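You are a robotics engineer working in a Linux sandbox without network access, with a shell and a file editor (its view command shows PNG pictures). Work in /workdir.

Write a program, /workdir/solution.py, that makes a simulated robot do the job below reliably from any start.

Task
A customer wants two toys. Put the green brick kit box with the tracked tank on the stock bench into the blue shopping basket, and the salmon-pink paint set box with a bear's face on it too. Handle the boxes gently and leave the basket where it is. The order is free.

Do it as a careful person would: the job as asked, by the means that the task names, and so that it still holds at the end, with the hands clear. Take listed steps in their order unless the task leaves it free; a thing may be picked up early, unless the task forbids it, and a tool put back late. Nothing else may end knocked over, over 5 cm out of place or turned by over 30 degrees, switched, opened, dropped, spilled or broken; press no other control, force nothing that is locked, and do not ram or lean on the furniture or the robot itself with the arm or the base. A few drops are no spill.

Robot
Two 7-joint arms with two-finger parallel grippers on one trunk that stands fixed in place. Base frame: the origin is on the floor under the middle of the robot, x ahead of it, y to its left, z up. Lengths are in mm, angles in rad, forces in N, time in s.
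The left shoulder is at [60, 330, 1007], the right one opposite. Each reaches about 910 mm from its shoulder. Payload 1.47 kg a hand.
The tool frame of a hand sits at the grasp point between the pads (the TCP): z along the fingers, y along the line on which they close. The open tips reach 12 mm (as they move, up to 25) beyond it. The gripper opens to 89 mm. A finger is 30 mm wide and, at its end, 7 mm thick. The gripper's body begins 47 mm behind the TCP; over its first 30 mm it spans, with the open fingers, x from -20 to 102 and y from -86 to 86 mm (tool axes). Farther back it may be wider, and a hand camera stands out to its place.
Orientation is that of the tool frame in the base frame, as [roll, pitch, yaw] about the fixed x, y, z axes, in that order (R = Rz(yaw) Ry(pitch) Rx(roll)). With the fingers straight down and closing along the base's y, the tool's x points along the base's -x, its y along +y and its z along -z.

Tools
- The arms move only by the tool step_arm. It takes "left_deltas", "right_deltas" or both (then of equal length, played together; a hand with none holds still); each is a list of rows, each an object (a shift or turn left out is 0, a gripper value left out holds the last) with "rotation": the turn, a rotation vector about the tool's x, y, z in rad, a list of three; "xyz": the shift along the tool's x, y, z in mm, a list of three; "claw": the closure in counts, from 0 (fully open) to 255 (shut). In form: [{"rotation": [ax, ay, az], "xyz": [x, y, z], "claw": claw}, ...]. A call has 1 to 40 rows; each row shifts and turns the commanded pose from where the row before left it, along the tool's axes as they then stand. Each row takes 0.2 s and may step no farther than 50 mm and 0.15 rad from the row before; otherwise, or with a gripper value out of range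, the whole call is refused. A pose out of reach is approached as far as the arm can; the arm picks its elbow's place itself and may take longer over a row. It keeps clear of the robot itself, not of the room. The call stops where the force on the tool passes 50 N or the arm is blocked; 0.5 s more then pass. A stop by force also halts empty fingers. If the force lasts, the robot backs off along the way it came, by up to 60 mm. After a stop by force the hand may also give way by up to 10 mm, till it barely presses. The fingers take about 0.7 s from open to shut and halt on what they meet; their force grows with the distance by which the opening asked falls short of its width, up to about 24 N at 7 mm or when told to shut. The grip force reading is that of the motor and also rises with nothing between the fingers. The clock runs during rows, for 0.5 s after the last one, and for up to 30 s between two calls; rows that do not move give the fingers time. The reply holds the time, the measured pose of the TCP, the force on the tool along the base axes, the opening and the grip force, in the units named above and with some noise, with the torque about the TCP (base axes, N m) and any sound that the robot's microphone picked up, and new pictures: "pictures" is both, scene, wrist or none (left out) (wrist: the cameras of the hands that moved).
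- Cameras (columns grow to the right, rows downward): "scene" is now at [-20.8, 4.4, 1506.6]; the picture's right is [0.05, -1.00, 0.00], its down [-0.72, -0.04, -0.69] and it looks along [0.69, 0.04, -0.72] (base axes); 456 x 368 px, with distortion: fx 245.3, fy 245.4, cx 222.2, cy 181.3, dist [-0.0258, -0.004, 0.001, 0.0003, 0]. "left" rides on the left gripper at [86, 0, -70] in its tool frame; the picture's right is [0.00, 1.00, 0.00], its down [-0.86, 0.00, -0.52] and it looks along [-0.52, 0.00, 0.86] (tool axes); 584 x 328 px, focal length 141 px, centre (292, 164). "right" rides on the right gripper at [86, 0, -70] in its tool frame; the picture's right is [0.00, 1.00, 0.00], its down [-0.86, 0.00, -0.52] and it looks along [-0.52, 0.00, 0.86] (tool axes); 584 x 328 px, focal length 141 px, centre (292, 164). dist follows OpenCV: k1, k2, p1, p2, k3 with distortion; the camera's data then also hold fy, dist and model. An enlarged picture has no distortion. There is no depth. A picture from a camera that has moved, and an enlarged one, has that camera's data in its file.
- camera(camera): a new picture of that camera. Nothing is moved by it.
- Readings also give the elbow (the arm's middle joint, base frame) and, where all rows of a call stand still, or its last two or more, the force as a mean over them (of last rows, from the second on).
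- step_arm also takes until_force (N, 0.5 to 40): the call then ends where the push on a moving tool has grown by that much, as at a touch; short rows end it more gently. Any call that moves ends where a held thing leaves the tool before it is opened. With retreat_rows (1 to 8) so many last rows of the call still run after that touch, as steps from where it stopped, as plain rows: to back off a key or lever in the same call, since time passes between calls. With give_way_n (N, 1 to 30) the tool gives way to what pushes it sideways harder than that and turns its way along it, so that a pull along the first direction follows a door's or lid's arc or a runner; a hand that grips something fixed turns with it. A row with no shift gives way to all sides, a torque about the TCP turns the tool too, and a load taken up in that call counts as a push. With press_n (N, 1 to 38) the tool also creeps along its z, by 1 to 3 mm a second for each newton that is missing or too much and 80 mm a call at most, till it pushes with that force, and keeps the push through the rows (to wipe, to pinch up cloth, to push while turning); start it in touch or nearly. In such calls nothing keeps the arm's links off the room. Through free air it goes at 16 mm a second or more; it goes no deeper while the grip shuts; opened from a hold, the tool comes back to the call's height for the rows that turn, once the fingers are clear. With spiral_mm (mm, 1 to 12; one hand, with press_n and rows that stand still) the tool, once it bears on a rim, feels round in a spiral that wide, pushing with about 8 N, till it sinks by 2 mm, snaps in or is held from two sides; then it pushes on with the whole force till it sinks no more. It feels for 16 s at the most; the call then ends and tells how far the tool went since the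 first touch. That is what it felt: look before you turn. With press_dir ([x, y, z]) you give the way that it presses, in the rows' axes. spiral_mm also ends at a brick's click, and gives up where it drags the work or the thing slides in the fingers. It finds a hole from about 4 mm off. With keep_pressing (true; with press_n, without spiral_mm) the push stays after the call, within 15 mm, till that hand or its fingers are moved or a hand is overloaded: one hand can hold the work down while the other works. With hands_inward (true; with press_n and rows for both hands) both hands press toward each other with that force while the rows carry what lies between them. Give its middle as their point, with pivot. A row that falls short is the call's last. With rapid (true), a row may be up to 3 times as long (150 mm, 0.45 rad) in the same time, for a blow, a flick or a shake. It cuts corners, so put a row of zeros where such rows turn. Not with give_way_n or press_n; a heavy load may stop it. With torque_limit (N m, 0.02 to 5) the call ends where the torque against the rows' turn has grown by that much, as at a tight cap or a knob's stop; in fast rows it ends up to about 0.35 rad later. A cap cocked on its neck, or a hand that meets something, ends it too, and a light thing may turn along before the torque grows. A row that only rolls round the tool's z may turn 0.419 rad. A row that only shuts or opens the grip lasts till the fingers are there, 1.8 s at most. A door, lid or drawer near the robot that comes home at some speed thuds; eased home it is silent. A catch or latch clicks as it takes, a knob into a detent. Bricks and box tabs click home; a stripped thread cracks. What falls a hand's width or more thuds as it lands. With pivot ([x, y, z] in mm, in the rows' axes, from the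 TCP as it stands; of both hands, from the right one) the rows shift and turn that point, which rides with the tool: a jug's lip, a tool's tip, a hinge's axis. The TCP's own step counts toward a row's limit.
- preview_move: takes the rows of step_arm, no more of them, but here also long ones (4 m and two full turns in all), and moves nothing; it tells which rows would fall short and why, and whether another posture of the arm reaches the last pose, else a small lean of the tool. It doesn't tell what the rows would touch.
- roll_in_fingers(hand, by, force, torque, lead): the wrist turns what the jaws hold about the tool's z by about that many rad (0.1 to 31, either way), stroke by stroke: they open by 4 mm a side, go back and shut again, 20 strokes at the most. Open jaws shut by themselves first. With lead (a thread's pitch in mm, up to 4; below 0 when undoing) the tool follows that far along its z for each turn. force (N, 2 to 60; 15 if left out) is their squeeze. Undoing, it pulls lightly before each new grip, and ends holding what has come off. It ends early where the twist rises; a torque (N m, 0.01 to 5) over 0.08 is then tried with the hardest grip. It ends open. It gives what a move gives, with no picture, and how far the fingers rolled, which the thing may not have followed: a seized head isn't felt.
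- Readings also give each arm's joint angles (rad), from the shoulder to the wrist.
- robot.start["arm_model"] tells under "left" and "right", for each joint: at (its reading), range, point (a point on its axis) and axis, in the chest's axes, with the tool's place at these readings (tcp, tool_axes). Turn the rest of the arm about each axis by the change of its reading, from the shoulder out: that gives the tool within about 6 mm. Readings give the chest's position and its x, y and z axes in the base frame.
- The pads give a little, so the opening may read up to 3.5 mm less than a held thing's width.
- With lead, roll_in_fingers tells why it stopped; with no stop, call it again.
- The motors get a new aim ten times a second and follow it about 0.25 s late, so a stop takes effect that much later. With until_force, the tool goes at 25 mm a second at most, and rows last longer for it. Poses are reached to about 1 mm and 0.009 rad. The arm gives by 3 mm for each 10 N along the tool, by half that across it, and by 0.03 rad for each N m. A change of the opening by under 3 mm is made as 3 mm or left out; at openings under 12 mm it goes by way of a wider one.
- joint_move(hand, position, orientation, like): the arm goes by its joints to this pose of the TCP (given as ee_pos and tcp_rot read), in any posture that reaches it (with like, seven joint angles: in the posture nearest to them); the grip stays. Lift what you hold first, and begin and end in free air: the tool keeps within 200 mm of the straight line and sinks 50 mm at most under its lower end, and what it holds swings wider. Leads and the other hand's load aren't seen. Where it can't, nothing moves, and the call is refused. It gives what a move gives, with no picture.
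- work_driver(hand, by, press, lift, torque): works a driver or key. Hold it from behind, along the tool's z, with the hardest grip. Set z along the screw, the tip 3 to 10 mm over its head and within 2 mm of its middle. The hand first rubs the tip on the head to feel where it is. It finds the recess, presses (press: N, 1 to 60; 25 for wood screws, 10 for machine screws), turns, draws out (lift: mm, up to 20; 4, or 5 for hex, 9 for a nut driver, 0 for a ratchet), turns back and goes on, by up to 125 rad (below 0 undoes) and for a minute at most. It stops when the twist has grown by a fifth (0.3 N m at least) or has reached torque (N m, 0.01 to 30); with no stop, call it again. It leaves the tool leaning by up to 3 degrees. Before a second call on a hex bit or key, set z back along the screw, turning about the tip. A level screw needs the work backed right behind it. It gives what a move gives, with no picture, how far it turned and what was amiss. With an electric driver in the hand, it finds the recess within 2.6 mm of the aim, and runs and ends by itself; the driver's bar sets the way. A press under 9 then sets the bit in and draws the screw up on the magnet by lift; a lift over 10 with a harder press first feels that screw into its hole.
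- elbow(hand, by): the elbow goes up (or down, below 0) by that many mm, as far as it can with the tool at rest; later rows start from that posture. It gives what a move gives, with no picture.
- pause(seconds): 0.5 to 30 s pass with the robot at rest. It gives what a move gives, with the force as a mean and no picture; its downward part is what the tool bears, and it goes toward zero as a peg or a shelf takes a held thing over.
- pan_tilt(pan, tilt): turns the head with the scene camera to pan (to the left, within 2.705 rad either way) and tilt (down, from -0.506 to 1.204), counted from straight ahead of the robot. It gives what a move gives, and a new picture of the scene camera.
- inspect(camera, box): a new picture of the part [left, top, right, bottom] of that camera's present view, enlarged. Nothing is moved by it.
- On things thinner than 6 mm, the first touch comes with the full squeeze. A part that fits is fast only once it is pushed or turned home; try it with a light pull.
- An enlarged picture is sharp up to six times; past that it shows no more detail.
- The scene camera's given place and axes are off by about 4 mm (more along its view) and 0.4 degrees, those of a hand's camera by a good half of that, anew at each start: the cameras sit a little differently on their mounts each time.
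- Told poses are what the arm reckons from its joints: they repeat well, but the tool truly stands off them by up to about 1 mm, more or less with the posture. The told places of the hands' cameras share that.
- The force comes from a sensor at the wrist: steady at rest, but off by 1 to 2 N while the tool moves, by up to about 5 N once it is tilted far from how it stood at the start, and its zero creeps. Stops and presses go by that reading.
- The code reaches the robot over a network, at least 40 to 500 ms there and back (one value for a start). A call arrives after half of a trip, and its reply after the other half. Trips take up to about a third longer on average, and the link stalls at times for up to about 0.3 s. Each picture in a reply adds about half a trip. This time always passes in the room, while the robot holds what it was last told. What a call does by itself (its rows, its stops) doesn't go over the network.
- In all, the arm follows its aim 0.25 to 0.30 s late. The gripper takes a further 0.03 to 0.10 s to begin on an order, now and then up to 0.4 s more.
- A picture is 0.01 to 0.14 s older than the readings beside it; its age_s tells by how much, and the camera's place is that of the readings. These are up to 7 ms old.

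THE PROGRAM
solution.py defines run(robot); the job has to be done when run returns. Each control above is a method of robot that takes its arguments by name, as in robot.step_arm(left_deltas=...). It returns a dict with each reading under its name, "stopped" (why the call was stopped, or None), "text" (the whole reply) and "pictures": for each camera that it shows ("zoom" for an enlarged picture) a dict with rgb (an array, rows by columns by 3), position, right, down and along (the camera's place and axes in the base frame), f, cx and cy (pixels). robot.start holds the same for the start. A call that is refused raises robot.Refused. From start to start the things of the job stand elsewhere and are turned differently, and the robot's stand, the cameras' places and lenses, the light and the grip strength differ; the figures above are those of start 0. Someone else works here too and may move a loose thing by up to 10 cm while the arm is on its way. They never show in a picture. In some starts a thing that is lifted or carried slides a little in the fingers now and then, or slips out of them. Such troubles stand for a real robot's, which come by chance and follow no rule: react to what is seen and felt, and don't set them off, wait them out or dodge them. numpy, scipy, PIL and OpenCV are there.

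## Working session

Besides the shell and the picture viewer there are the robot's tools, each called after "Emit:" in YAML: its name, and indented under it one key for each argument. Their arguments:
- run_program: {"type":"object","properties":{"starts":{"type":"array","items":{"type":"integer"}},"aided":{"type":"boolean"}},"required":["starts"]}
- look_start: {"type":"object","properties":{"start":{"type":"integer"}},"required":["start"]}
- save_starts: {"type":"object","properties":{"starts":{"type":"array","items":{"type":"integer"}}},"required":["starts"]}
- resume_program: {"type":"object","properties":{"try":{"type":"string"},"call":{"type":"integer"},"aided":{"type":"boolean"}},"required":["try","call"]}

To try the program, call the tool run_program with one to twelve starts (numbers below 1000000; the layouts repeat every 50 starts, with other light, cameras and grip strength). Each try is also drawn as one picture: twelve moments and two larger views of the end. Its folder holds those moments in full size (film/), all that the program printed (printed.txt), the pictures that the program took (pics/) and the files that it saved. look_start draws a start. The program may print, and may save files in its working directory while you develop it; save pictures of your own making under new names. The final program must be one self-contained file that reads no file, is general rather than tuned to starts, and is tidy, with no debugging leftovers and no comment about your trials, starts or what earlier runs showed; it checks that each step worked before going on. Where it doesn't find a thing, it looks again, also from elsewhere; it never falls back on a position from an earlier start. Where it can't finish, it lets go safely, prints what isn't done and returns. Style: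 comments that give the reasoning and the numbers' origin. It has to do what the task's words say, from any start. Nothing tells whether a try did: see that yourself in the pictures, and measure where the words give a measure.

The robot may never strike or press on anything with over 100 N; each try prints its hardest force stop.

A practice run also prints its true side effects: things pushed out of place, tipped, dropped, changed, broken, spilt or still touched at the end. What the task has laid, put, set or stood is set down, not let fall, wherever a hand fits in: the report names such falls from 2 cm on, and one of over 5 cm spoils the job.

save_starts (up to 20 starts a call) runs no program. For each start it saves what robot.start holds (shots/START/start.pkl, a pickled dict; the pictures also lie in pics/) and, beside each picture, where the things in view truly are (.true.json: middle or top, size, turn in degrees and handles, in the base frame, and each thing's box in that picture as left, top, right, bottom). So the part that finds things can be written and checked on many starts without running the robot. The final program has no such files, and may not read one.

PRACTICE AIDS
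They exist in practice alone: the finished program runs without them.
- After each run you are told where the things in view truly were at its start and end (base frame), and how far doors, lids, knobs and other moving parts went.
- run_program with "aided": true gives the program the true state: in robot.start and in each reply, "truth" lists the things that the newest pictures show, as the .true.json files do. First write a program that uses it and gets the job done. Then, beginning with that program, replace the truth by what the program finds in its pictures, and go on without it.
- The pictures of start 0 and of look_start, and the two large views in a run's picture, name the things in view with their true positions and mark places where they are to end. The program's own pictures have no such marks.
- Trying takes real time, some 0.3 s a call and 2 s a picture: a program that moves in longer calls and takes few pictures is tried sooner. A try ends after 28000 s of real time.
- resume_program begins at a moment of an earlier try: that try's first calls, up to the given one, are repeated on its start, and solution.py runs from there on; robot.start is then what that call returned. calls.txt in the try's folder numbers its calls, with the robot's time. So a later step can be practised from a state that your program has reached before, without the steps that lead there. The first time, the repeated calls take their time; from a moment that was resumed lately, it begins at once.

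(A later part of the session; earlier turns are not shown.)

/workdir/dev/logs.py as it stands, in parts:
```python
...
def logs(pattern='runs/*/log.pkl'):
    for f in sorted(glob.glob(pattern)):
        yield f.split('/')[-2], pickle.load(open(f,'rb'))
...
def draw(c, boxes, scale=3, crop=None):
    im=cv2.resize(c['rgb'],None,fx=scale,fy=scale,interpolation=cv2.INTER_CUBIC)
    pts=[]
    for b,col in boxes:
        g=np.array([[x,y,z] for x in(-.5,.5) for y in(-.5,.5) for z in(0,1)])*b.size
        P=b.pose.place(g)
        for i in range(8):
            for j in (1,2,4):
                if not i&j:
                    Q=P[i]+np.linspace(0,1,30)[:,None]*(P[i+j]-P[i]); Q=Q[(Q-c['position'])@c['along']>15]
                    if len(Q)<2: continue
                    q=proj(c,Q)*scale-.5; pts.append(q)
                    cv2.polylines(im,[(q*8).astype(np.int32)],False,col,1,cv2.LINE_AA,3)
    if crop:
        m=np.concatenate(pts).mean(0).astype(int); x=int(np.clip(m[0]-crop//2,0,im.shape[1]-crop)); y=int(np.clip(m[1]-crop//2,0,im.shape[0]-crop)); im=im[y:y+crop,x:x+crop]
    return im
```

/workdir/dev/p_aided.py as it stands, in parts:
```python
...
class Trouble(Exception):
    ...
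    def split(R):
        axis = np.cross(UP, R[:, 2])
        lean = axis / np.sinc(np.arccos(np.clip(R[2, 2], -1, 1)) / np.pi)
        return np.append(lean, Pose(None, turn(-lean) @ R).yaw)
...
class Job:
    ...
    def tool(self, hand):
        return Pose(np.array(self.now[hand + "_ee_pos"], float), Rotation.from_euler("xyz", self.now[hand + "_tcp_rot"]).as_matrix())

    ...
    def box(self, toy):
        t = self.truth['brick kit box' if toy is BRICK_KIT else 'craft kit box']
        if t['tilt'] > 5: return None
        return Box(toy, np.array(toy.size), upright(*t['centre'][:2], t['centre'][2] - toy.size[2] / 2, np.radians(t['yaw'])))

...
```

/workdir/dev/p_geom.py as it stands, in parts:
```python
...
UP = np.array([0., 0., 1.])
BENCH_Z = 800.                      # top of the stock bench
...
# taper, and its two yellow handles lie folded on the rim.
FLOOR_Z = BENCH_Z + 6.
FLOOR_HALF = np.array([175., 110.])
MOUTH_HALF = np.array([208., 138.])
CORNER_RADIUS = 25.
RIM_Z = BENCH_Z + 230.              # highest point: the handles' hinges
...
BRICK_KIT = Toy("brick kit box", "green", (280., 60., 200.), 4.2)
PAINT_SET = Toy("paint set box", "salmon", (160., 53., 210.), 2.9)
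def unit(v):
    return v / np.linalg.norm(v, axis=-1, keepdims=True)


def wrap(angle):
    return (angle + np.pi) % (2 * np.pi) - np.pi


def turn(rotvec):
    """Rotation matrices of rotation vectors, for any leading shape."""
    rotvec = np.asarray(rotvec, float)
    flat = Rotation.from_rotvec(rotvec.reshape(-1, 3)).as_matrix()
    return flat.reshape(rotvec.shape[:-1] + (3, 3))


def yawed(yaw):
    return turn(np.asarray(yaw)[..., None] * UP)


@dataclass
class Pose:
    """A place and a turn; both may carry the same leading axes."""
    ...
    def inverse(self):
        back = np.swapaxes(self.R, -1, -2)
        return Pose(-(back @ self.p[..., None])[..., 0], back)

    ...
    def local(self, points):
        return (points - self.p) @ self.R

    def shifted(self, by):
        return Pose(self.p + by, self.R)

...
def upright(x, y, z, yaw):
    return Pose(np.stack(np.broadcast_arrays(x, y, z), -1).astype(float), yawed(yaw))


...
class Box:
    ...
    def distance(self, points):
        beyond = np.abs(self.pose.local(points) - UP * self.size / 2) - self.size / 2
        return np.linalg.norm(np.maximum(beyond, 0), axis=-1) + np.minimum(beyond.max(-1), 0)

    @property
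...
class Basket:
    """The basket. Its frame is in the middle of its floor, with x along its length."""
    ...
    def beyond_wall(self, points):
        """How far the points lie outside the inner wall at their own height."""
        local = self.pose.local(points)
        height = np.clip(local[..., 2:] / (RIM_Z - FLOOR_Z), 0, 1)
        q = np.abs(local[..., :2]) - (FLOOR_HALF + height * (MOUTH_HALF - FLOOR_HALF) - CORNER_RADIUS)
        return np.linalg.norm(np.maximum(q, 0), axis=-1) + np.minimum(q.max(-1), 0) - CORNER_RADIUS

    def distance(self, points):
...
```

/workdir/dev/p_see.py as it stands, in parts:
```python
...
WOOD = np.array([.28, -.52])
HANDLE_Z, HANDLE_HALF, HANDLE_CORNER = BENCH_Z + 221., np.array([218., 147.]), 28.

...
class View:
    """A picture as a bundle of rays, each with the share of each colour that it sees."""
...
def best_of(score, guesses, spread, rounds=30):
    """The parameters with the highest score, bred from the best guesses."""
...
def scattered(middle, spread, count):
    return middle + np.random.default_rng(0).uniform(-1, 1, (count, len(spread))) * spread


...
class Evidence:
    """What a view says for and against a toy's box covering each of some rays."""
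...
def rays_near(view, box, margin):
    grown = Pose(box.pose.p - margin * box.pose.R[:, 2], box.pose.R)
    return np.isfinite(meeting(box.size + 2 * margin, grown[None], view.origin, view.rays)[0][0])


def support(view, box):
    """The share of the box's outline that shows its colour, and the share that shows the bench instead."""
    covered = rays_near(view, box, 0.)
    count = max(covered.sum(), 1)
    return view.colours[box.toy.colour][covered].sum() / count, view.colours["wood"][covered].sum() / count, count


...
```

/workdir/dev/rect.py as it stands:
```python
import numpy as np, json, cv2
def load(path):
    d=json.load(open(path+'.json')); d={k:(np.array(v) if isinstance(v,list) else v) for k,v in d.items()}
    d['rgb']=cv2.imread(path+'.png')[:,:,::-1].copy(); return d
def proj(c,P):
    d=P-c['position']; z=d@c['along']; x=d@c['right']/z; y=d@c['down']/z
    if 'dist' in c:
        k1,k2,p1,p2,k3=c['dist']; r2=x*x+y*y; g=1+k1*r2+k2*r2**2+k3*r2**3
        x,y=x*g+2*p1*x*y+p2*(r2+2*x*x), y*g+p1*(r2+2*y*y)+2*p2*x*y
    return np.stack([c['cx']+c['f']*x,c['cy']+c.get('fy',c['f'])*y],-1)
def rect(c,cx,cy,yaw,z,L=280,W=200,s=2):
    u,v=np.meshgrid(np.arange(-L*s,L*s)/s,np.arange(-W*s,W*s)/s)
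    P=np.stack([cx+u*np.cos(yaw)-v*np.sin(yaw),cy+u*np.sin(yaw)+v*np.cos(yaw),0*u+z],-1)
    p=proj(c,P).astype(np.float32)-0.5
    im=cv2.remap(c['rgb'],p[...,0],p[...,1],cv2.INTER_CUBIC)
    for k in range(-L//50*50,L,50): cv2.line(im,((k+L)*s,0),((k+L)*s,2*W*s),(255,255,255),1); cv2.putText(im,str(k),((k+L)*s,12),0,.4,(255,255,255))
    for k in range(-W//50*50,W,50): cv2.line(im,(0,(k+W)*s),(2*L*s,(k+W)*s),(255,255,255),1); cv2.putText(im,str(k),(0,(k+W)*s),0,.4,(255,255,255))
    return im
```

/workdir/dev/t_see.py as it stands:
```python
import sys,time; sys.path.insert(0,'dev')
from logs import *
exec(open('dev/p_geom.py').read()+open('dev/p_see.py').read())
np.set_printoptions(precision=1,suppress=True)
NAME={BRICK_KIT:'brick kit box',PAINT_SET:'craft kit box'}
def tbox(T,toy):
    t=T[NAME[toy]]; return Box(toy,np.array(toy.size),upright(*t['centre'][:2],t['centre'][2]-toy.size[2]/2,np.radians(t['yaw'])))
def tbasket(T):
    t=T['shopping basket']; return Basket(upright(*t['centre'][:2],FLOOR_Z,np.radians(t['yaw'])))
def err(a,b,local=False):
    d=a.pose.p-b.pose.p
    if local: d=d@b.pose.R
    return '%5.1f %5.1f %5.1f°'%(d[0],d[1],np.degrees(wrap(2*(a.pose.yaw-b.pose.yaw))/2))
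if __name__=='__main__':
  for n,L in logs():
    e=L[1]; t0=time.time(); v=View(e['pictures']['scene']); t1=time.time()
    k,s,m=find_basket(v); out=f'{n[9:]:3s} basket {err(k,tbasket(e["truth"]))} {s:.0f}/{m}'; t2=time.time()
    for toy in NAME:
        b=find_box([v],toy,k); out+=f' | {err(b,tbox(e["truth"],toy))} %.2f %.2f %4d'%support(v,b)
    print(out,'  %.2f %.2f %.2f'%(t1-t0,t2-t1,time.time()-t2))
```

```bash
cd /workdir && sed -i 's/BENCH_Z + 221., np.array(\[218., 147.\]), 28./BENCH_Z + 222., np.array([219.5, 149.5]), 30./' dev/p_see.py && cat >> dev/p_see.py <<'EOF'


def refit_held(view, box, tool, basket):
    """The box in the hand, which can only have slid and turned in the plane of the pads."""
    evidence = Evidence(view, box.toy, basket, rays_near(view, box, 25.), 4000)
    grip = box.pose.local(tool.p)
    def poses(x):
        R = turn(x[:, 2:] * [0, 1, 0])
        return box.pose @ Pose(grip + x[:, [0, 2, 1]] * [1, 0, 1] - R @ grip, R)
    scale = np.abs(evidence.on_top).sum()
    score = lambda x: evidence.score(box.size, poses(x)) / scale - PRIOR * np.abs(x / [30, 60, .6]).sum(1)
    x, _ = best_of(score, scattered([0, -15, 0], np.array([8, 25, .3]), 400), np.array([10, 20, .3]))
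    return replace(box, pose=poses(x[None])[0]), x
PRIOR=.01
EOF
cat > dev/t_held.py <<'EOF'
import sys; sys.path.insert(0,'dev')
from t_see import *
for n,L in logs():
    for e in L:
        w=e['tag'].split()
        if w[0] not in ('shut','up','over','down') or 'scene' in e['pictures']: continue
        toy=BRICK_KIT if w[1]=='green' else PAINT_SET; hand=next(iter(e['pictures']))
        v=View(e['pictures'][hand]); T=e['truth']; tk=tbasket(T); now=e['now']
        tool=Pose(np.array(now[hand+'_ee_pos']),Rotation.from_euler('xyz',now[hand+'_tcp_rot']).as_matrix())
        if w[0]=='shut':
            tb=tbox(T,toy); inhand=tool.inverse()@tb.pose
        b0=replace(tb,pose=tool@inhand)
        b,x=refit_held(v,b0,tool,tk)
        c=np.array(T[NAME[toy]]['centre'])
        print(f'{n[9:]:3s}{e["tag"]:13s} x',x*[1,1,57.3],' true shift',(c-b0.middle)@b0.pose.R,' err',(b.middle-c)@b0.pose.R,'tilt',T[NAME[toy]]['tilt'],np.degrees(np.arccos(b.pose.R[2,2])).round(),'%.2f %.2f %4d'%support(v,b))
EOF
python3 dev/t_held.py | awk '{print}' | cut -c1-150 | head -130
```

```text
0  shut green    x [-0.3 -1.  -0.8]  true shift [ 0.  0. -0.]  err [ 0.9 -0.  -1. ] tilt 0 1.0 0.56 0.01 26030
0  up green      x [-0.  -0.2 -0.7]  true shift [0.1 0.2 1. ]  err [ 1.  -0.2 -1.2] tilt 1 2.0 0.57 0.00 26120
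0  over green    x [ 1.5 -2.7  1.2]  true shift [ 1.   0.6 -0.5]  err [-1.3 -0.6 -2.3] tilt 20 21.0 0.58 0.00 26067
0  down green    x [ -3.7 -11.    0.1]  true shift [ 0.5  0.6 -4.4]  err [-4.3 -0.6 -6.6] tilt 0 0.0 0.60 0.00 23238
0  shut salmon   x [0.5 1.7 2.7]  true shift [ 0.  0. -0.]  err [-3.6  0.   0.4] tilt 0 3.0 0.61 0.06 23941
0  up salmon     x [ -0.  -21.9   9.4]  true shift [ -9.5   0.4 -24.6]  err [-4.9 -0.4 -0.8] tilt 8 4.0 0.58 0.11 13815
0  over salmon   x [ -9.2 -22.2   0.6]  true shift [ -9.9   0.8 -24.5]  err [-0.2 -0.8  2. ] tilt 18 20.0 0.71 0.08 14440
0  down salmon   x [ -9.6 -29.    0.4]  true shift [-12.3   1.1 -27.4]  err [ 2.1 -1.1 -1.8] tilt 2 2.0 0.76 0.01 12902
7  shut green    x [-0.7  0.7 -2. ]  true shift [-0. -0. -0.]  err [ 2.7  0.  -1. ] tilt 0 2.0 0.62 0.01 21780
7  up green      x [ 0.   0.1 -0.8]  true shift [-0.8 -0.2  0.6]  err [ 2.2  0.2 -1.3] tilt 0 0.0 0.63 0.00 21824
7  over green    x [ 0.   3.6 -1.9]  true shift [ 0.3 -0.3 -1.2]  err [2.9 0.3 3.1] tilt 19 18.0 0.59 0.00 22928
7  down green    x [ 0.   1.2 -1.6]  true shift [-0.1  0.2 -0.1]  err [ 2.8 -0.2 -0.1] tilt 0 1.0 0.63 0.00 21943
7  shut salmon   x [ 0.   0.3 -1.1]  true shift [-0. -0. -0.]  err [ 1.9 -0.  -0.3] tilt 0 1.0 0.62 0.09 18782
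7  shut salmon   x [-0.  -0.8 -0. ]  true shift [ 0. -0.  0.]  err [-0.  -0.  -0.8] tilt 0 0.0 0.62 0.09 18568
7  shut salmon   x [ 0.2  1.1 -1.7]  true shift [0. 0. 0.]  err [2.9 0.  0.3] tilt 0 2.0 0.61 0.09 18976
10 shut green    x [ 0.4  0.5 -2.8]  true shift [0. 0. 0.]  err [ 4.3 -0.   0.5] tilt 0 3.0 0.64 0.03 32878
10 up green      x [0.  1.1 2.3]  true shift [-0.   0.1  0.6]  err [-3.2 -0.1  0.6] tilt 10 12.0 0.62 0.01 34609
10 over green    x [-0.  -1.5 -0.5]  true shift [-0.2  0.   0.3]  err [ 1.  -0.  -1.9] tilt 10 10.0 0.63 0.02 32790
10 down green    x [ 0.   7.2 -6.4]  true shift [-0.8  0.  -0.1]  err [ 9.8 -0.   7.8] tilt 0 6.0 0.60 0.00 34898
10 shut salmon   x [0.2 0.8 1.2]  true shift [ 0.  0. -0.]  err [-1.5  0.   0.8] tilt 0 1.0 0.59 0.00 20590
10 up salmon     x [-0.  -0.  -0.1]  true shift [-0.1 -0.2  0.8]  err [ 0.2  0.2 -0.8] tilt 20 20.0 0.61 0.03 20388
10 over salmon   x [ 0.  -1.1  0. ]  true shift [-0.4 -0.1  0.4]  err [ 0.4  0.1 -1.5] tilt 10 10.0 0.57 0.05 20031
10 down salmon   x [-0.6  0.  -1.2]  true shift [-0.6  0.3 -0.1]  err [ 1.8 -0.3  0.2] tilt 0 1.0 0.61 0.04 20441
11 shut green    x [-0.  -3.6  0.5]  true shift [-0.  0.  0.]  err [-0.8 -0.  -3.6] tilt 0 1.0 0.50 0.00 32162
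11 shut green    x [-0.  -5.9 -0.6]  true shift [ 0.  0. -0.]  err [ 0.8 -0.  -5.9] tilt 0 1.0 0.52 0.00 31532
11 up green      x [  1.1 -19.7   1.8]  true shift [ -0.3  -1.  -17.4]  err [-1.1  1.  -2.2] tilt 1 2.0 0.53 0.00 25498
11 shut green    x [-0.  -3.5  0. ]  true shift [0. 0. 0.]  err [-0.   0.  -3.5] tilt 0 0.0 0.51 0.00 31768
11 shut green    x [ 0.  -2.5  0.2]  true shift [-0. -0. -0.]  err [-0.2  0.  -2.5] tilt 0 0.0 0.50 0.01 32307
11 up green      x [  0.4 -20.8   0. ]  true shift [ -0.6  -0.4 -16.5]  err [ 0.9  0.4 -4.3] tilt 0 0.0 0.52 0.00 25237
11 over green    x [ -0.2 -25.2   0.9]  true shift [ -0.5  -1.  -23.1]  err [-1.  1. -2.] tilt 10 9.0 0.54 0.00 23238
11 down green    x [  0.  -27.1   0.4]  true shift [ -0.7  -1.1 -22.9]  err [ 0.2  1.1 -4.2] tilt 0 0.0 0.56 0.00 22657
11 shut salmon   x [ 1.8 -2.2 -0.3]  true shift [-0. -0.  0.]  err [ 2.3  0.  -2.2] tilt 0 0.0 0.66 0.00 24200
11 shut salmon   x [ 1.5 -1.1  1.1]  true shift [ 0. -0.  0.]  err [-0.   0.  -1.1] tilt 0 1.0 0.64 0.00 25047
11 shut salmon   x [0.9 3.3 0.2]  true shift [-0.  0.  0.]  err [ 0.6 -0.   3.3] tilt 0 0.0 0.62 0.02 26976
11 up salmon     x [0.4 4.3 0.5]  true shift [ 0.7  0.4 -0.6]  err [-0.9 -0.4  4.9] tilt 0 1.0 0.63 0.00 27306
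11 over salmon   x [-0.2  5.2  1.7]  true shift [-0.   0.4 -0.1]  err [-2.5 -0.4  5.4] tilt 10 9.0 0.56 0.00 27327
12 shut green    x [ 0.  -0.3  5.2]  true shift [ 0. -0. -0.]  err [-6.7  0.  -0. ] tilt 0 5.0 0.65 0.02 39195
12 up green      x [ 0.   1.9 -0.1]  true shift [-0.1  0.4 -0.1]  err [ 0.2 -0.4  2. ] tilt 1 0.0 0.63 0.06 43090
12 over green    x [ 0.  -1.4  1. ]  true shift [-0.4  0.4 -1.2]  err [-0.8 -0.4 -0.2] tilt 10 9.0 0.65 0.01 41295
12 down green    x [ 0.  -2.3 -0.7]  true shift [-0.6  0.1 -0.1]  err [ 1.4 -0.1 -2.2] tilt 0 1.0 0.65 0.00 40708
12 shut salmon   x [-0.7 -1.4 -0.1]  true shift [0. 0. 0.]  err [-0.7 -0.  -1.4] tilt 0 0.0 0.65 0.01 23813
12 up salmon     x [-0.8 -0.8 -0.5]  true shift [-0.1  0.2  0.4]  err [-0.  -0.2 -1.2] tilt 0 0.0 0.65 0.00 24039
12 over salmon   x [-0.3 -1.7  0.1]  true shift [ 0.3  0.6 -0.2]  err [-0.7 -0.6 -1.5] tilt 10 11.0 0.64 0.00 23523
12 down salmon   x [-0.5 -0.6 -0.8]  true shift [0.7 0.2 0. ]  err [-0.1 -0.2 -0.6] tilt 0 1.0 0.63 0.01 24170
13 shut green    x [-0.  -3.5  0.6]  true shift [0. 0. 0.]  err [-0.9  0.  -3.5] tilt 0 1.0 0.59 0.00 31881
13 up green      x [ 0.  -1.7 -0. ]  true shift [-0.2 -0.7  0.3]  err [ 0.2  0.7 -2. ] tilt 10 10.0 0.56 0.00 32798
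13 over green    x [-0.  -1.9  0.2]  true shift [ 0.3 -0.2 -0.3]  err [-0.5  0.2 -1.6] tilt 10 10.0 0.55 0.00 32622
13 down green    x [ 0.3 -4.3 -1.7]  true shift [ 0.4 -0.8 -0.2]  err [ 2.3  0.8 -4. ] tilt 0 2.0 0.55 0.00 32281
13 shut salmon   x [-1.6  6.7 -0.1]  true shift [ 0. -0. -0.]  err [-1.5  0.   6.7] tilt 0 0.0 0.55 0.06 22743
13 up salmon     x [ 1.5 -1.2 -6.4]  true shift [ 0.1  0.2 -0. ]  err [11.  -0.2 -0.6] tilt 20 26.0 0.59 0.07 21112
13 over salmon   x [-1.8  7.5  0. ]  true shift [ 0.1  0.2 -0.4]  err [-1.9 -0.2  7.9] tilt 10 10.0 0.51 0.04 22921
13 down salmon   x [-0.2  5.1 -0.3]  true shift [-0.7 -0.1 -0.4]  err [0.9 0.1 5.5] tilt 0 1.0 0.57 0.01 22538
14 shut green    x [0.  2.1 0.8]  true shift [-0.  0. -0.]  err [-1.2 -0.   2.8] tilt 0 1.0 0.65 0.00 22750
14 up green      x [0.  4.1 0.4]  true shift [-0.5  0.5  0.1]  err [-0.2 -0.5  4.4] tilt 0 0.0 0.66 0.00 23203
14 over green    x [-0.   5.7 -0.6]  true shift [-0.3  0.1 -0.2]  err [ 1.3 -0.1  5.4] tilt 20 19.0 0.54 0.00 23357
14 down green    x [-0.2  3.8 -0.5]  true shift [0.3 0.9 0.1]  err [ 0.3 -0.9  3.3] tilt 0 1.0 0.62 0.00 22840
14 shut salmon   x [-1.5 -0.7  1. ]  true shift [-0.  0.  0.]  err [-3.  -0.  -1.5] tilt 0 1.0 0.73 0.01 23067
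14 up salmon     x [-3.   1.5  0.8]  true shift [-0.5  0.3  0.8]  err [-3.7 -0.3  0.1] tilt 1 1.0 0.70 0.03 24174
14 over salmon   x [-3.3  1.5  0.1]  true shift [-1.2  0.8  1. ]  err [-2.3 -0.8  0.4] tilt 10 9.0 0.72 0.06 23817
14 down salmon   x [-2.8 -0.1  0. ]  true shift [-0.6 -0.   0. ]  err [-2.2  0.  -0.1] tilt 7 7.0 0.72 0.07 23722
2  shut green    x [-0.1 -0.5  0.3]  true shift [-0.  0. -0.]  err [-0.5 -0.  -0.5] tilt 0 0.0 0.65 0.01 33601
2  up green      x [ 0.  -0.1 -0.1]  true shift [-0.2 -0.1 -0.2]  err [0.3 0.1 0.1] tilt 10 10.0 0.65 0.00 33700
2  over green    x [-0.  -1.7  0.8]  true shift [-1.  -0.   0.4]  err [-0.1  0.  -2.2] tilt 10 11.0 0.61 0.00 33372
2  down green    x [-1.1 -9.2 -1.3]  true shift [ -0.6   0.  -10.4]  err [ 1.3 -0.   1.3] tilt 0 2.0 0.65 0.00 30041
2  shut salmon   x [1.5 0.7 2.7]  true shift [0. 0. 0.]  err [-2.6 -0.   0.8] tilt 0 3.0 0.59 0.04 20972
2  up salmon     x [ 0.  -0.6  1.3]  true shift [-0.4  0.6  0.1]  err [-1.5 -0.6 -0.7] tilt 10 11.0 0.60 0.05 20496
2  over salmon   x [ 1.5 -1.3  2.9]  true shift [-0.1 -0.1 -1.2]  err [-2.9  0.1 -0. ] tilt 10 12.0 0.55 0.06 20565
2  down salmon   x [0.8 1.3 0.5]  true shift [-0.3  0.2 -0.1]  err [ 0.3 -0.2  1.4] tilt 0 1.0 0.60 0.04 20950
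3  shut green    x [-2.6 -6.7 -0.2]  true shift [-0. -0.  0.]  err [-2.3  0.  -6.8] tilt 0 0.0 0.57 0.00 26433
3  up green      x [ -2.1 -17.9  -1.6]  true shift [  1.5   0.4 -14. ]  err [-1.2 -0.4 -4.5] tilt 0 2.0 0.59 0.00 22393
3  over green    x [  0.  -24.4  -5.9]  true shift [ 10.7  -0.9 -21.4]  err [-1.6  0.9 -5.2] tilt 15 15.0 0.56 0.00 19565
3  down green    x [ -0.4 -31.8  -3.7]  true shift [  8.5  -1.1 -24. ]  err [-3.3  1.1 -9.2] tilt 2 2.0 0.62 0.00 18582
3  shut salmon   x [-0.5  6.4  0.3]  true shift [-0.  0.  0.]  err [-0.9 -0.   6.2] tilt 0 0.0 0.71 0.07 27607
3  up salmon     x [ -3.3 -12.7   2.1]  true shift [ -8.2   1.3 -16.1]  err [ 1.6 -1.3  1.9] tilt 0 3.0 0.81 0.05 17377
3  over salmon   x [-6.2 -2.5  6.2]  true shift [ -8.5   2.5 -16.2]  err [-7.3 -2.5  9.5] tilt 10 4.0 0.66 0.02 20523
3  down salmon   x [ 0.  -7.7  7.2]  true shift [ -8.    1.6 -15.5]  err [-3.3 -1.6  3.1] tilt 8 2.0 0.71 0.01 17886
4  shut green    x [ 0.6 -8.8  1.8]  true shift [-0.  0.  0.]  err [-2.1  0.  -8.7] tilt 0 2.0 0.54 0.00 24193
4  up green      x [-0.7 -8.3  1.3]  true shift [ 1.  -0.1 -0.5]  err [-3.7  0.1 -7.8] tilt 0 2.0 0.52 0.00 24430
4  over green    x [ 0.2 -3.  -0.5]  true shift [ 0.9  0.1 -0.1]  err [ 0.1 -0.1 -2.9] tilt 20 19.0 0.56 0.00 25674
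4  down green    x [-2.6 -5.  -1.5]  true shift [0.1 0.4 0. ]  err [-0.5 -0.4 -5. ] tilt 0 1.0 0.59 0.00 24844
4  shut salmon   x [-0.   0.1 -1.7]  true shift [-0.  0.  0.]  err [ 2.7 -0.   0.6] tilt 0 2.0 0.52 0.04 19764
4  up salmon     x [-0.5  2.  -0.4]  true shift [-0.  -0.4  0.5]  err [0.1 0.4 1.5] tilt 0 1.0 0.50 0.03 20042
4  over salmon   x [ 0.   0.4 -1.4]  true shift [0.  0.1 0.1]  err [ 2.2 -0.1  0.6] tilt 10 11.0 0.53 0.08 19880
4  down salmon   x [ 0.   0.  -1.1]  true shift [-0.3  0.1 -0.1]  err [ 2.1 -0.1  0.5] tilt 0 1.0 0.56 0.07 19645
5  shut green    x [ 0.1 -1.1 -1.5]  true shift [-0.  0.  0.]  err [ 2.  -0.  -1.1] tilt 0 1.0 0.61 0.01 39832
5  up green      x [-0.  -2.8  0.2]  true shift [ 0.  -0.3  0.1]  err [-0.2  0.3 -2.8] tilt 0 1.0 0.63 0.01 39701
5  over green    x [ 0.  -3.9 -0. ]  true shift [-0.5  0.6 -0.6]  err [ 0.5 -0.6 -3.3] tilt 10 10.0 0.64 0.00 38789
5  down green    x [-0.  -3.3 -0.6]  true shift [ 0.4 -0.4 -0.5]  err [ 0.4  0.4 -2.8] tilt 0 0.0 0.62 0.00 39306
5  shut salmon   x [ 0.2 -0.2  0. ]  true shift [-0. -0. -0.]  err [ 0.2  0.  -0.2] tilt 0 0.0 0.55 0.01 20664
5  up salmon     x [-17.7 -59.   32.4]  true shift [-0.5 -0.4 -1.1]  err [-63.4   0.4 -44.6] tilt 10 23.0 0.05 0.13 9086
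5  over salmon   x [ 0.  -1.6 -0. ]  true shift [-0.4 -0.4 -0.8]  err [ 0.4  0.4 -0.8] tilt 1 1.0 0.56 0.00 20317
5  down salmon   x [ 1.5 -0.7  1.7]  true shift [0.2 0.2 0.2]  err [-1.3 -0.2 -0.9] tilt 0 2.0 0.50 0.02 20538
6  shut green    x [-0.  -1.5  1.3]  true shift [-0. -0.  0.]  err [-1.9 -0.  -2. ] tilt 0 1.0 0.62 0.00 32244
6  up green      x [-0.  -2.7  0.2]  true shift [ 0.3  1.  -0.1]  err [-0.5 -1.  -2.6] tilt 0 0.0 0.63 0.00 32334
6  over green    x [ 0.  -3.5 -0.6]  true shift [ 0.   0.7 -0.7]  err [ 0.8 -0.7 -2.5] tilt 10 11.0 0.66 0.00 32185
6  down green    x [-0.  -2.7  0.2]  true shift [ 0.8  0.7 -0.6]  err [-1.  -0.7 -2.3] tilt 0 0.0 0.63 0.00 32106
6  shut salmon   x [-0.6 -0.5  0.5]  true shift [0. 0. 0.]  err [-1.3  0.  -0.4] tilt 0 1.0 0.70 0.01 29027
6  up salmon     x [0.1 1.  0. ]  true shift [ 0.2 -0.3  0.5]  err [-0.2  0.3  0.5] tilt 10 10.0 0.69 0.02 29915
6  over salmon   x [-1.1 -0.4  0.8]  true shift [-0.2 -0.9  0.2]  err [-2.   0.9 -0.4] tilt 21 21.0 0.67 0.01 29159
6  down salmon   x [0.1 1.1 0. ]  true shift [ 0.  -0.5 -0.2]  err [0.  0.5 1.3] tilt 0 0.0 0.65 0.00 29742
8  shut green    x [-0.  -0.   0.7]  true shift [0. 0. 0.]  err [-0.9  0.  -0. ] tilt 0 1.0 0.60 0.00 33263
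8  up green      x [0.  1.5 0. ]  true shift [-0.5  0.2 -0.2]  err [ 0.5 -0.2  1.7] tilt 1 1.0 0.59 0.00 34230
8  over green    x [ 0.  -0.5 -1.9]  true shift [-0.6 -0.8 -0.5]  err [3.3 0.8 0.1] tilt 10 12.0 0.56 0.00 33948
8  down green    x [0.  1.1 1.9]  true shift [ 0.5 -0.7  0.2]  err [-3.2  0.7  1. ] tilt 0 2.0 0.55 0.00 33388
8  shut salmon   x [-0.4 -0.6 -0. ]  true shift [ 0.  0. -0.]  err [-0.4 -0.  -0.6] tilt 0 0.0 0.56 0.01 20302
8  up salmon     x [-1.1  1.2 -0.2]  true shift [ 0.1 -0.   0.1]  err [-0.9  0.   1.1] tilt 1 0.0 0.56 0.01 20612
8  over salmon   x [-2.4  1.1 -1.3]  true shift [ 0.2  0.7 -0.6]  err [-0.5 -0.7  1.7] tilt 10 11.0 0.54 0.01 20747
8  down salmon   x [-0.5 -0.8 -0. ]  true shift [-0.2 -0.1 -0.1]  err [-0.3  0.1 -0.7] tilt 0 0.0 0.57 0.00 20255
9  shut green    x [ 4.  -6.2  0.2]  true shift [-0. -0. -0.]  err [ 3.7  0.  -6.3] tilt 0 0.0 0.56 0.00 26802
9  shut green    x [ 0.9 -5.2  0.2]  true shift [-0.  0. -0.]  err [ 0.6 -0.  -5.2] tilt 0 0.0 0.54 0.00 26894
9  up green      x [ -0.  -11.1   0.4]  true shift [-2.8  0.6 -4.7]  err [ 2.1 -0.6 -6.6] tilt 8 10.0 0.55 0.00 24398
9  over green    x [  0.1 -10.3   1.1]  true shift [-2.2  0.6 -5.4]  err [ 0.5 -0.6 -5.4] tilt 8 9.0 0.54 0.00 24596
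9  down green    x [ 0.2 -9.9  1.3]  true shift [-1.9 -0.2 -5.5]  err [ 0.1  0.2 -5. ] tilt 1 1.0 0.54 0.00 24844
9  shut salmon   x [-0.8 -2.3 -0. ]  true shift [-0. -0.  0.]  err [-0.7  0.  -2.3] tilt 0 0.0 0.57 0.02 20225
9  up salmon     x [-0.6 -1.4 -0.2]  true shift [-0.5  0.1  0.2]  err [ 0.2 -0.1 -1.6] tilt 1 1.0 0.56 0.01 20377
9  over salmon   x [ 0.  -2.  -0.4]  true shift [0.3 0.7 0.3]  err [ 0.3 -0.7 -2.4] tilt 10 10.0 0.54 0.04 20096
```

```bash
cd /workdir && cat > dev/p_see.py <<'EOF'


# ---------------------------------------------------------------------------
# Seeing
#
# There is no depth, but the sizes are known. Each pixel is a ray with a colour,
# and a thing's pose is the one in which its model covers the rays of its own
# colour and none that show the bench behind it.
# ---------------------------------------------------------------------------
WORK_AREA = np.array([[260., -680.], [1060., 580.]])     # opposite corners of the bench top in reach
WOOD = np.array([.28, -.52])        # log(R/G) and log(B/G) of the bench, without a colour cast
GRIPPER_ROW = 272                   # a hand camera sees the gripper's body from this row down
HANDLE_Z, HANDLE_HALF, HANDLE_CORNER = BENCH_Z + 222., np.array([219.5, 149.5]), 30.


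def ramp(x, zero, one):
    return np.clip((x - zero) / (one - zero), 0, 1)


def within(points, area, margin=0.):
    return ((points[..., :2] > area[0] - margin) & (points[..., :2] < area[1] + margin)).all(-1)


class View:
    """A picture as a bundle of rays, each with the share of each colour that it sees.

    Colours are told by their ratios, which shade doesn't change, and relative to the
    bench's wood as this camera sees it, which takes out the cast.
    """

    def __init__(self, picture, wood=None):
        rgb = cv2.GaussianBlur(picture["rgb"].astype(np.float32), (0, 0), .6)
        rows, columns = np.indices(rgb.shape[:2]) + .5
        fx, fy = picture["f"], picture.get("fy", picture["f"])
        lens = np.array([[fx, 0, picture["cx"]], [0, fy, picture["cy"]], [0, 0, 1]])
        flat = cv2.undistortPoints(np.dstack([columns, rows]).reshape(-1, 1, 2), lens, picture.get("dist"))
        self.origin = np.asarray(picture["position"], float)
        self.rays = unit(flat[:, 0] @ [picture["right"], picture["down"]] + picture["along"])

        log, bright, strongest = np.log(rgb + 4), rgb.mean(-1), rgb.max(-1)
        ratios = log[..., [0, 2]] - log[..., [1]]
        self.wood = wood or self.measure_wood(ratios.reshape(-1, 2), bright.ravel())
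        red, blue = np.moveaxis(ratios - self.wood[0] + WOOD, -1, 0)
        # Measured (red, blue): green top (-.6, -.55), salmon top (.45, -.28), handles (.1, -1.1),
        # basket (.1, 1.3), white (.04, -.1), floor (-.02, -.25). The ramps lie between these.
        lit = ramp(strongest, 20, 35)
        salmon = ramp(red + blue, -.1, .04) * ramp(red, .18, .28) * ramp(blue, -.02, -.12) * ramp(strongest, 50, 80)
        colours = {
            "green": ramp(red, -.08, -.22) * ramp(blue, -.08, -.22) * lit,
            # Wood seen through the basket's mesh blurs to specks of salmon.
            "salmon": cv2.morphologyEx(salmon, cv2.MORPH_OPEN, np.ones((3, 3))),
            "yellow": ramp(red + blue, -.38, -.58) * ramp(np.abs(red - .1), .2, .12) * ramp(bright, 50, 90),
            "blue": ramp(blue, .1, .4) * ramp(red, -.3, -.15),
            "wood": ramp(np.hypot(red - WOOD[0], (blue - WOOD[1]) / 1.3), .17, .09) * lit,
            "white": ramp(np.hypot(red - .04, (blue + .1) / 1.3), .14, .08) * ramp(bright / self.wood[1], .85, 1.1),
            "dark": ramp(strongest, 55, 35),
        }
        on_hand = "dist" not in picture
        hidden = on_hand & (rows > GRIPPER_ROW)
        self.colours = {name: np.where(hidden, name == "dark", share).ravel() for name, share in colours.items()}

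    def measure_wood(self, ratios, bright):
        """The ratios and the brightness that prevail on the bench top."""
        on_bench = within(self.at_height(BENCH_Z), WORK_AREA, -60.) & (bright > 70)
        wood = WOOD, 130.
        for radius in (.28, .15, .08):
            alike = on_bench & (np.linalg.norm(ratios - wood[0], axis=-1) < radius)
            if alike.sum() > 1000:
                wood = np.median(ratios[alike], 0), np.median(bright[alike])
        return wood

    def at_height(self, z, chosen=slice(None)):
        """Where the rays come down to z; far away for those that don't."""
        rays = self.rays[chosen]
        return self.origin + rays * ((z - self.origin[2]) / np.minimum(rays[:, 2], -1e-3))[:, None]

    def covered_by(self, box, margin=0.):
        grown = box.pose.shifted(-margin * box.pose.R[:, 2])
        return np.isfinite(meeting(box.size + 2 * margin, grown[None], self.origin, self.rays)[0][0])


def some(chosen, count):
    """The indices of up to count of the chosen."""
    return np.random.default_rng(0).permutation(np.flatnonzero(chosen))[:count]


def scattered(middle, spread, count):
    return middle + np.random.default_rng(0).uniform(-1, 1, (count, len(spread))) * spread


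def best_of(score, guesses, margin):
    """The parameters with the highest score, and that score, bred from the best of the guesses."""
    guesses = guesses[np.argsort(-score(guesses))[:40]]
    bounds = np.stack([guesses.min(0) - margin, guesses.max(0) + margin], 1)
    found = differential_evolution(lambda x: -score(x.T), bounds, "randtobest1bin", init=guesses, seed=0,
                                   maxiter=10 * len(bounds), tol=0, recombination=.9, polish=False,
                                   vectorized=True, updating="deferred")
    return found.x, -found.fun


def meeting(size, poses, origin, rays):
    """For each pose of a box and each ray: how far along it the box begins, and whether with its top."""
    start = np.float32(np.einsum("ni,nik->kn", origin - poses.p, poses.R) - (UP * size / 2)[:, None])
    pace = 1 / (np.float32(poses.R.transpose(2, 0, 1)) @ np.float32(rays.T) + 1e-9)
    middle, half = pace * -start[..., None], np.abs(pace) * np.float32(size / 2)[:, None, None]
    planes = middle - half
    enter, leave = planes.max(0), (middle + half).min(0)
    return np.where(leave > np.maximum(enter, 0), enter, np.inf), enter == planes[2]


def basket_depth(basket, origin, rays):
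    """How far along each ray the basket's wall or floor is; 0 for rays that miss it."""
    depths = (np.linspace(RIM_Z, FLOOR_Z, 29) - origin[2]) / np.minimum(rays[:, 2:], -1e-3)
    beyond = basket.beyond_wall(origin + rays[:, None] * depths[..., None])
    met = (np.abs(beyond - 5) < 18) | (np.sign(beyond) != np.sign(beyond[:, :1]))
    met[:, -1] |= beyond[:, -1] < 0
    return np.where(met.any(1), depths[np.arange(len(rays)), met.argmax(1)], 0)


class Evidence:
    """What some rays of a view say for and against a toy's box covering them, in pixels."""

    def __init__(self, view, toy, basket, chosen, count=3000):
        taken = some(chosen, count)
        seen = {name: share[taken] for name, share in view.colours.items()}
        self.origin, self.rays = view.origin, view.rays[taken]
        self.pixels = chosen.sum() / max(len(taken), 1)
        # Labels and glare are white and the fingers dark. The sides bear pictures in all
        # colours (the tank is partly yellow), while the top is plain.
        own = seen[toy.colour]
        behind = seen["wood"] + seen["blue"] + seen["yellow"] * (toy is not BRICK_KIT)
        rest = np.clip(1 - own - behind - seen["white"] - seen["dark"], 0, 1)
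        self.on_side = own + .4 * seen["white"] + .2 * rest - behind
        self.on_top = self.on_side - .9 * rest
        # The basket speaks against a box only where the box would be in front of it.
        self.depth = np.full(len(taken), 1e4)
        of_basket = seen["blue"] + seen["yellow"] > .3
        self.depth[of_basket] = basket_depth(basket, self.origin, self.rays[of_basket])

    def score(self, size, poses):
        scores = []
        for k in range(0, len(poses.p), 50):
            depth, top = meeting(size, poses[k:k + 50], self.origin, self.rays)
            scores.append(np.where(depth < self.depth, np.where(top, self.on_top, self.on_side), 0).sum(1))
        return np.concatenate(scores) * self.pixels


def agreement(views, box, basket):
    """How well the views show the box: the share of its colour less that of wood, and the pixels."""
    own = wood = count = 0
    for view in views:
        covered = view.covered_by(box)
        own += view.colours[box.toy.colour][covered].sum()
        wood += view.colours["wood"][covered].sum()
        count += np.clip(1 - view.colours["dark"] - view.colours["blue"], 0, 1)[covered].sum()
    return (own - wood) / max(count, 300)


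def refit_box(views, box, basket, shift, swing):
    """The box at its best place and yaw near the given ones, and its score."""
    evidence = [Evidence(view, box.toy, basket, view.covered_by(box, shift + 20)) for view in views]

    def poses(x):
        return Pose(box.pose.p + x * [1, 1, 0], yawed(x[:, 2]) @ box.pose.R)

    spread = np.array([shift, shift, swing])
    x, score = best_of(lambda x: sum(e.score(box.size, poses(x)) for e in evidence),
                       scattered(0, spread, 400), spread / 2)
    return replace(box, pose=poses(x[None])[0]), score


def find_box(views, toy, basket):
    """The toy's box, anywhere on the bench or in the basket; None if the views don't show it."""
    size, rng = np.array(toy.size), np.random.default_rng(0)
    places, evidence = [], []
    for view in views:
        over_bench = within(view.at_height(BENCH_Z + 100), WORK_AREA, 100.)
        own = some(over_bench & (view.colours[toy.colour] > .5), 600)
        places.append(view.at_height(BENCH_Z + rng.uniform(40, 200, len(own)), own))
        evidence.append(Evidence(view, toy, basket, over_bench, 6000))
    places = np.concatenate(places)
    x, y, _ = places[within(places, WORK_AREA)].T
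    if len(x) < 20:
        return None
    guesses = upright(x, y, BENCH_Z, rng.uniform(0, np.pi, len(x)))
    box = Box(toy, size, guesses[sum(e.score(size, guesses) for e in evidence).argmax()])
    box, _ = refit_box(views, box, basket, 110., np.pi / 2)
    box, _ = refit_box(views, box, basket, 25., .2)
    return box if agreement(views, box, basket) > .25 else None


def refit_held(view, box, tool, basket):
    """The box in the hand, where it can only slide and turn in the plane of the pads."""
    evidence = Evidence(view, box.toy, basket, view.covered_by(box, 25.), 4000)
    grip = box.pose.local(tool.p)

    def poses(x):
        R = turn(x[:, 3:] @ [[0, 1, 0], [0, 0, 1]])
        return box.pose @ Pose(grip + x[:, :3] - R @ grip, R)

    def score(x):
        # The brick kit's ends are out of the picture, so of equal fits the least slide is taken.
        share = evidence.score(box.size, poses(x)) / evidence.pixels / len(evidence.rays)
        return share - .006 * np.abs(x / [30, 30, 60, .6, .3]).sum(1)

    # The shift and the turn across the pads only take up the error of the camera's mount.
    spread = np.array([8, 3, 25, .3, .02])
    x, _ = best_of(score, scattered([0, 0, -15, 0, 0], spread, 600), spread)
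    return replace(box, pose=poses(x[None] * [1, 0, 1, 1, 0])[0])


def handle_points(view):
    """The yellow that a view shows at the handles' height, one point to each 4 mm square."""
    points = view.at_height(HANDLE_Z, view.colours["yellow"] > .5)[:, :2]
    return 4 * np.unique(np.round(points[within(points, WORK_AREA, 200.)] / 4), axis=0)


def fit_handles(points, guess, shift, swing):
    """The basket near a guess whose folded handles pass through most of the points, and how many."""
    middle, spread = np.append(guess.p[:2], guess.yaw), np.array([shift, shift, swing])
    points = points[some(np.linalg.norm(points - middle[:2], axis=1) < 420, 2000)]

    def score(x):
        local = (points - x[:, None, :2]) @ yawed(x[:, 2])[:, :2, :2]
        return (1 / (1 + (beyond_outline(local, HANDLE_HALF, HANDLE_CORNER) / 12) ** 2)).sum(1)

    (x, y, yaw), count = best_of(score, scattered(middle, spread, 600), spread / 4)
    return Basket(upright(x, y, FLOOR_Z, yaw)), count


def find_basket(view):
    """The basket, anywhere on the bench; None if the view doesn't show it."""
    blue = view.at_height(BENCH_Z + 130, view.colours["blue"] > .9)
    blue = blue[within(blue, WORK_AREA)]
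    if len(blue) < 500:
        return None
    basket, count = fit_handles(handle_points(view), upright(*np.median(blue, 0), 0.), 90., np.pi / 2)
    return basket if count > 120 else None      # seen whole, the handles give 230 and more
EOF
python3 - <<'EOF'
s=open('/workdir/dev/p_geom.py').read()
s=s.replace('''        q = np.abs(local[..., :2]) - (FLOOR_HALF + height * (MOUTH_HALF - FLOOR_HALF) - CORNER_RADIUS)
        return np.linalg.norm(np.maximum(q, 0), axis=-1) + np.minimum(q.max(-1), 0) - CORNER_RADIUS
''','''        return beyond_outline(local[..., :2], FLOOR_HALF + height * (MOUTH_HALF - FLOOR_HALF), CORNER_RADIUS)
''')
s=s.replace('''        beyond = np.abs(self.pose.local(points) - UP * self.size / 2) - self.size / 2
        return np.linalg.norm(np.maximum(beyond, 0), axis=-1) + np.minimum(beyond.max(-1), 0)
''','''        return beyond_outline(self.pose.local(points) - UP * self.size / 2, self.size / 2)
''')
s=s.replace('''@dataclass
class Box:''','''def beyond_outline(points, half, radius=0.):
    """How far points lie outside a rectangle or a block with rounded corners; below 0 inside."""
    beyond = np.abs(points) - (half - radius)
    return np.linalg.norm(np.maximum(beyond, 0), axis=-1) + np.minimum(beyond.max(-1), 0) - radius


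@dataclass
class Box:''')
s=s.replace("FLOOR_Z = BENCH_Z + 6.","FLOOR_Z = BENCH_Z + 3.")
open('/workdir/dev/p_geom.py','w').write(s)
EOF
cat > dev/t_see.py <<'EOF'
import sys,time; sys.path.insert(0,'dev')
from logs import *
exec(open('dev/p_geom.py').read()+open('dev/p_see.py').read())
np.set_printoptions(precision=1,suppress=True)
NAME={BRICK_KIT:'brick kit box',PAINT_SET:'craft kit box'}
def tbox(T,toy):
    t=T[NAME[toy]]; return Box(toy,np.array(toy.size),upright(*t['centre'][:2],t['centre'][2]-toy.size[2]/2,np.radians(t['yaw'])))
def tbasket(T):
    t=T['shopping basket']; return Basket(upright(*t['centre'][:2],FLOOR_Z,np.radians(t['yaw'])))
def err(a,b,local=False):
    if a is None: return 'None'
    d=a.pose.p-b.pose.p
    if local: d=d@b.pose.R
    return '%5.1f %5.1f %5.1f°'%(d[0],d[1],np.degrees(wrap(2*(a.pose.yaw-b.pose.yaw))/2))
def woods(L): return {c:View(p).wood for c,p in L[0]['pictures'].items()}
if __name__=='__main__':
  for n,L in logs():
    W=woods(L)
    e=L[1]; v=View(e['pictures']['scene'],W['scene'])
    k=find_basket(v); out=f'{n[9:]:3s} basket {err(k,tbasket(e["truth"]))}'; t2=time.time()
    for toy in NAME:
        b=find_box([v],toy,k); out+=f' | {err(b,tbox(e["truth"],toy))} %.2f'%agreement([v],b,k)
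    print(out,'  %.2f'%(time.time()-t2),' '.join('%.2f %.2f %.0f,'%(*w[0],w[1]) for w in W.values()))
EOF
python3 dev/t_see.py
cat > dev/t_held.py <<'EOF'
import sys; sys.path.insert(0,'dev')
from t_see import *
E=[]
for n,L in logs():
    W=woods(L)
    for e in L:
        w=e['tag'].split()
        if w[0] not in ('shut','up','over','down') or 'scene' in e['pictures']: continue
        toy=BRICK_KIT if w[1]=='green' else PAINT_SET; hand=next(iter(e['pictures']))
        v=View(e['pictures'][hand],W[hand]); T=e['truth']; tk=tbasket(T); now=e['now']
        tool=Pose(np.array(now[hand+'_ee_pos']),Rotation.from_euler('xyz',now[hand+'_tcp_rot']).as_matrix())
        if w[0]=='shut':
            tb=tbox(T,toy); inhand=tool.inverse()@tb.pose
        b0=replace(tb,pose=tool@inhand)
        b=refit_held(v,b0,tool,tk)
        c=np.array(T[NAME[toy]]['centre']); d=(b.middle-c)@b0.pose.R; E.append(d)
        if np.abs(d).max()>5: print(f'{n[9:]:3s}{e["tag"]:13s} true shift',(c-b0.middle)@b0.pose.R,' err',d,'tilt',T[NAME[toy]]['tilt'],np.degrees(np.arccos(b.pose.R[2,2])).round(),'%.2f'%agreement([v],b,tk))
print(len(E),np.mean(E,0),np.std(E,0))
EOF
python3 dev/t_held.py
```

```text
Traceback (most recent call last):
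TypeError: best_of.<locals>.<lambda>() takes 1 positional argument but 15 were given

The above exception was the direct cause of the following exception:

Traceback (most recent call last):
TypeError: The map-like callable must be of the form f(func, iterable)

The above exception was the direct cause of the following exception:

Traceback (most recent call last):
  File "/workdir/dev/t_see.py", line 20, in <module>
    k=find_basket(v); out=f'{n[9:]:3s} basket {err(k,tbasket(e["truth"]))}'; t2=time.time()
  File "<string>", line 373, in find_basket
  File "<string>", line 363, in fit_handles
  File "<string>", line 231, in best_of
RuntimeError: The map-like callable must be of the form f(func, iterable), returning a sequence of numbers the same length as 'iterable'
Traceback (most recent call last):
TypeError: best_of.<locals>.<lambda>() takes 1 positional argument but 15 were given

The above exception was the direct cause of the following exception:

Traceback (most recent call last):
TypeError: The map-like callable must be of the form f(func, iterable)

The above exception was the direct cause of the following exception:

Traceback (most recent call last):
  File "/workdir/dev/t_held.py", line 15, in <module>
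    b=refit_held(v,b0,tool,tk)
  File "<string>", line 344, in refit_held
  File "<string>", line 231, in best_of
RuntimeError: The map-like callable must be of the form f(func, iterable), returning a sequence of numbers the same length as 'iterable'
```

```bash
cd /workdir && python3 - <<'EOF'
s=open('dev/p_see.py').read()
s=s.replace('bounds, "randtobest1bin", init=guesses, seed=0,','bounds, strategy="randtobest1bin", init=guesses, seed=0,')
open('dev/p_see.py','w').write(s)
EOF
(python3 dev/t_see.py 2>&1 | tail -15) & (python3 dev/t_held.py 2>&1 | tail -30 > /tmp/held.txt); wait; cat /tmp/held.txt
```

```text
0   basket  -3.8  -2.8  -0.5° |  -6.1  -2.5   0.7° 0.51 |  -5.8   2.6  -0.5° 0.77   1.63 0.31 -0.59 123, 0.30 -0.58 128, 0.34 -0.62 120,
7   basket  -5.8   3.7  -0.1° |  -1.1   3.6   2.5° 0.48 |  -2.5   3.2   1.2° 0.52   1.86 0.28 -0.55 129, 0.32 -0.56 123, 0.32 -0.56 144,
10  basket   1.0  -3.5  -0.1° |   1.6  -6.3  -0.8° 0.53 |  -5.4  -2.2   0.9° 0.41   1.75 0.25 -0.55 149, 0.26 -0.53 153, 0.26 -0.58 147,
11  basket   2.5  -0.7  -0.2° |   4.5  -4.1   0.5° 0.67 |   0.0   4.2  -3.7° 0.76   1.38 0.32 -0.57 117, 0.28 -0.54 110, 0.32 -0.56 119,
12  basket   1.0  -2.6   0.5° |   1.2  -3.9  -0.5° 0.53 |  -3.0  -5.3  -0.2° 0.62   1.54 0.27 -0.53 135, 0.27 -0.52 141, 0.24 -0.51 114,
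13  basket  -0.5   3.6  -0.3° |   0.5   5.1   0.3° 0.44 |   6.4   4.7  -1.8° 0.65   1.35 0.41 -0.65 126, 0.28 -0.53 127, 0.31 -0.56 143,
14  basket   5.2  -4.0   0.4° |  15.7  -8.3   0.7° 0.54 |   4.4  -3.9  -0.2° 0.76   1.67 0.30 -0.59 128, 0.28 -0.54 144, 0.32 -0.59 123,
2   basket  -1.9   0.4   0.2° |   0.0   2.7  -0.7° 0.52 |  -3.9  -1.4  -1.0° 0.40   1.03 0.27 -0.55 138, 0.29 -0.53 141, 0.27 -0.56 149,
3   basket  13.5  -3.2   0.2° |   9.6  -7.0  -0.1° 0.51 |   9.7  -0.9  -0.3° 0.49   0.94 0.28 -0.54 117, 0.32 -0.56 118, 0.30 -0.58 127,
4   basket   9.3   0.1   0.4° |  14.1  -5.2  -2.7° 0.71 |  11.4   2.8  -2.5° 0.80   1.55 0.27 -0.54 141, 0.27 -0.52 133, 0.25 -0.53 155,
5   basket   1.5  -3.6   0.2° |   5.0  -6.1  -1.6° 0.56 |   3.5   0.9   0.5° 0.78   1.46 0.30 -0.64 115, 0.27 -0.52 111, 0.33 -0.60 114,
6   basket   2.5  -6.6   0.5° |   6.3  -9.3   0.3° 0.53 |  -0.1  -8.1   1.4° 0.73   1.36 0.32 -0.58 119, 0.33 -0.56 118, 0.32 -0.57 105,
8   basket   0.7  -0.2  -0.4° |  -0.8  -0.5  -0.9° 0.43 |   4.1   2.9  -3.3° 0.77   1.82 0.33 -0.55 131, 0.36 -0.55 110, 0.34 -0.55 124,
9   basket   7.1  -8.1   0.1° |   9.4 -11.0  -0.3° 0.57 |   6.8  -9.8  -0.3° 0.38   1.60 0.26 -0.53 156, 0.28 -0.52 131, 0.35 -0.58 115,
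14 shut salmon   true shift [-0.  0.  0.]  err [-5.7 -0.   0.8] tilt 0 1.0 0.74
3  shut green    true shift [-0. -0.  0.]  err [-0.9  0.  -6.1] tilt 0 0.0 0.80
3  up green      true shift [  1.5   0.4 -14. ]  err [-2.6 -0.4 -7.1] tilt 0 0.0 0.87
3  over green    true shift [ 10.7  -0.9 -21.4]  err [-3.1  0.9 -6. ] tilt 15 16.0 0.78
3  down green    true shift [  8.5  -1.1 -24. ]  err [-2.9  1.1 -7.9] tilt 2 2.0 0.85
4  shut green    true shift [-0.  0.  0.]  err [-1.5 -0.  -6.6] tilt 0 0.0 0.81
4  up green      true shift [ 1.  -0.1 -0.5]  err [-2.8  0.1 -5.3] tilt 0 0.0 0.79
9  shut green    true shift [-0. -0. -0.]  err [ 2.8  0.  -6.2] tilt 0 0.0 0.80
9  shut green    true shift [-0.  0. -0.]  err [ 0.9 -0.  -5.3] tilt 0 0.0 0.78
9  up green      true shift [-2.8  0.6 -4.7]  err [ 1.5 -0.6 -6. ] tilt 8 9.0 0.78
9  over green    true shift [-2.2  0.6 -5.4]  err [ 0.9 -0.6 -5.8] tilt 8 9.0 0.79
9  down green    true shift [-1.9 -0.2 -5.5]  err [ 0.8  0.2 -6.1] tilt 1 0.0 0.81
116 [ 0.  -0.1 -1.6] [1.5 0.5 2.4]
```

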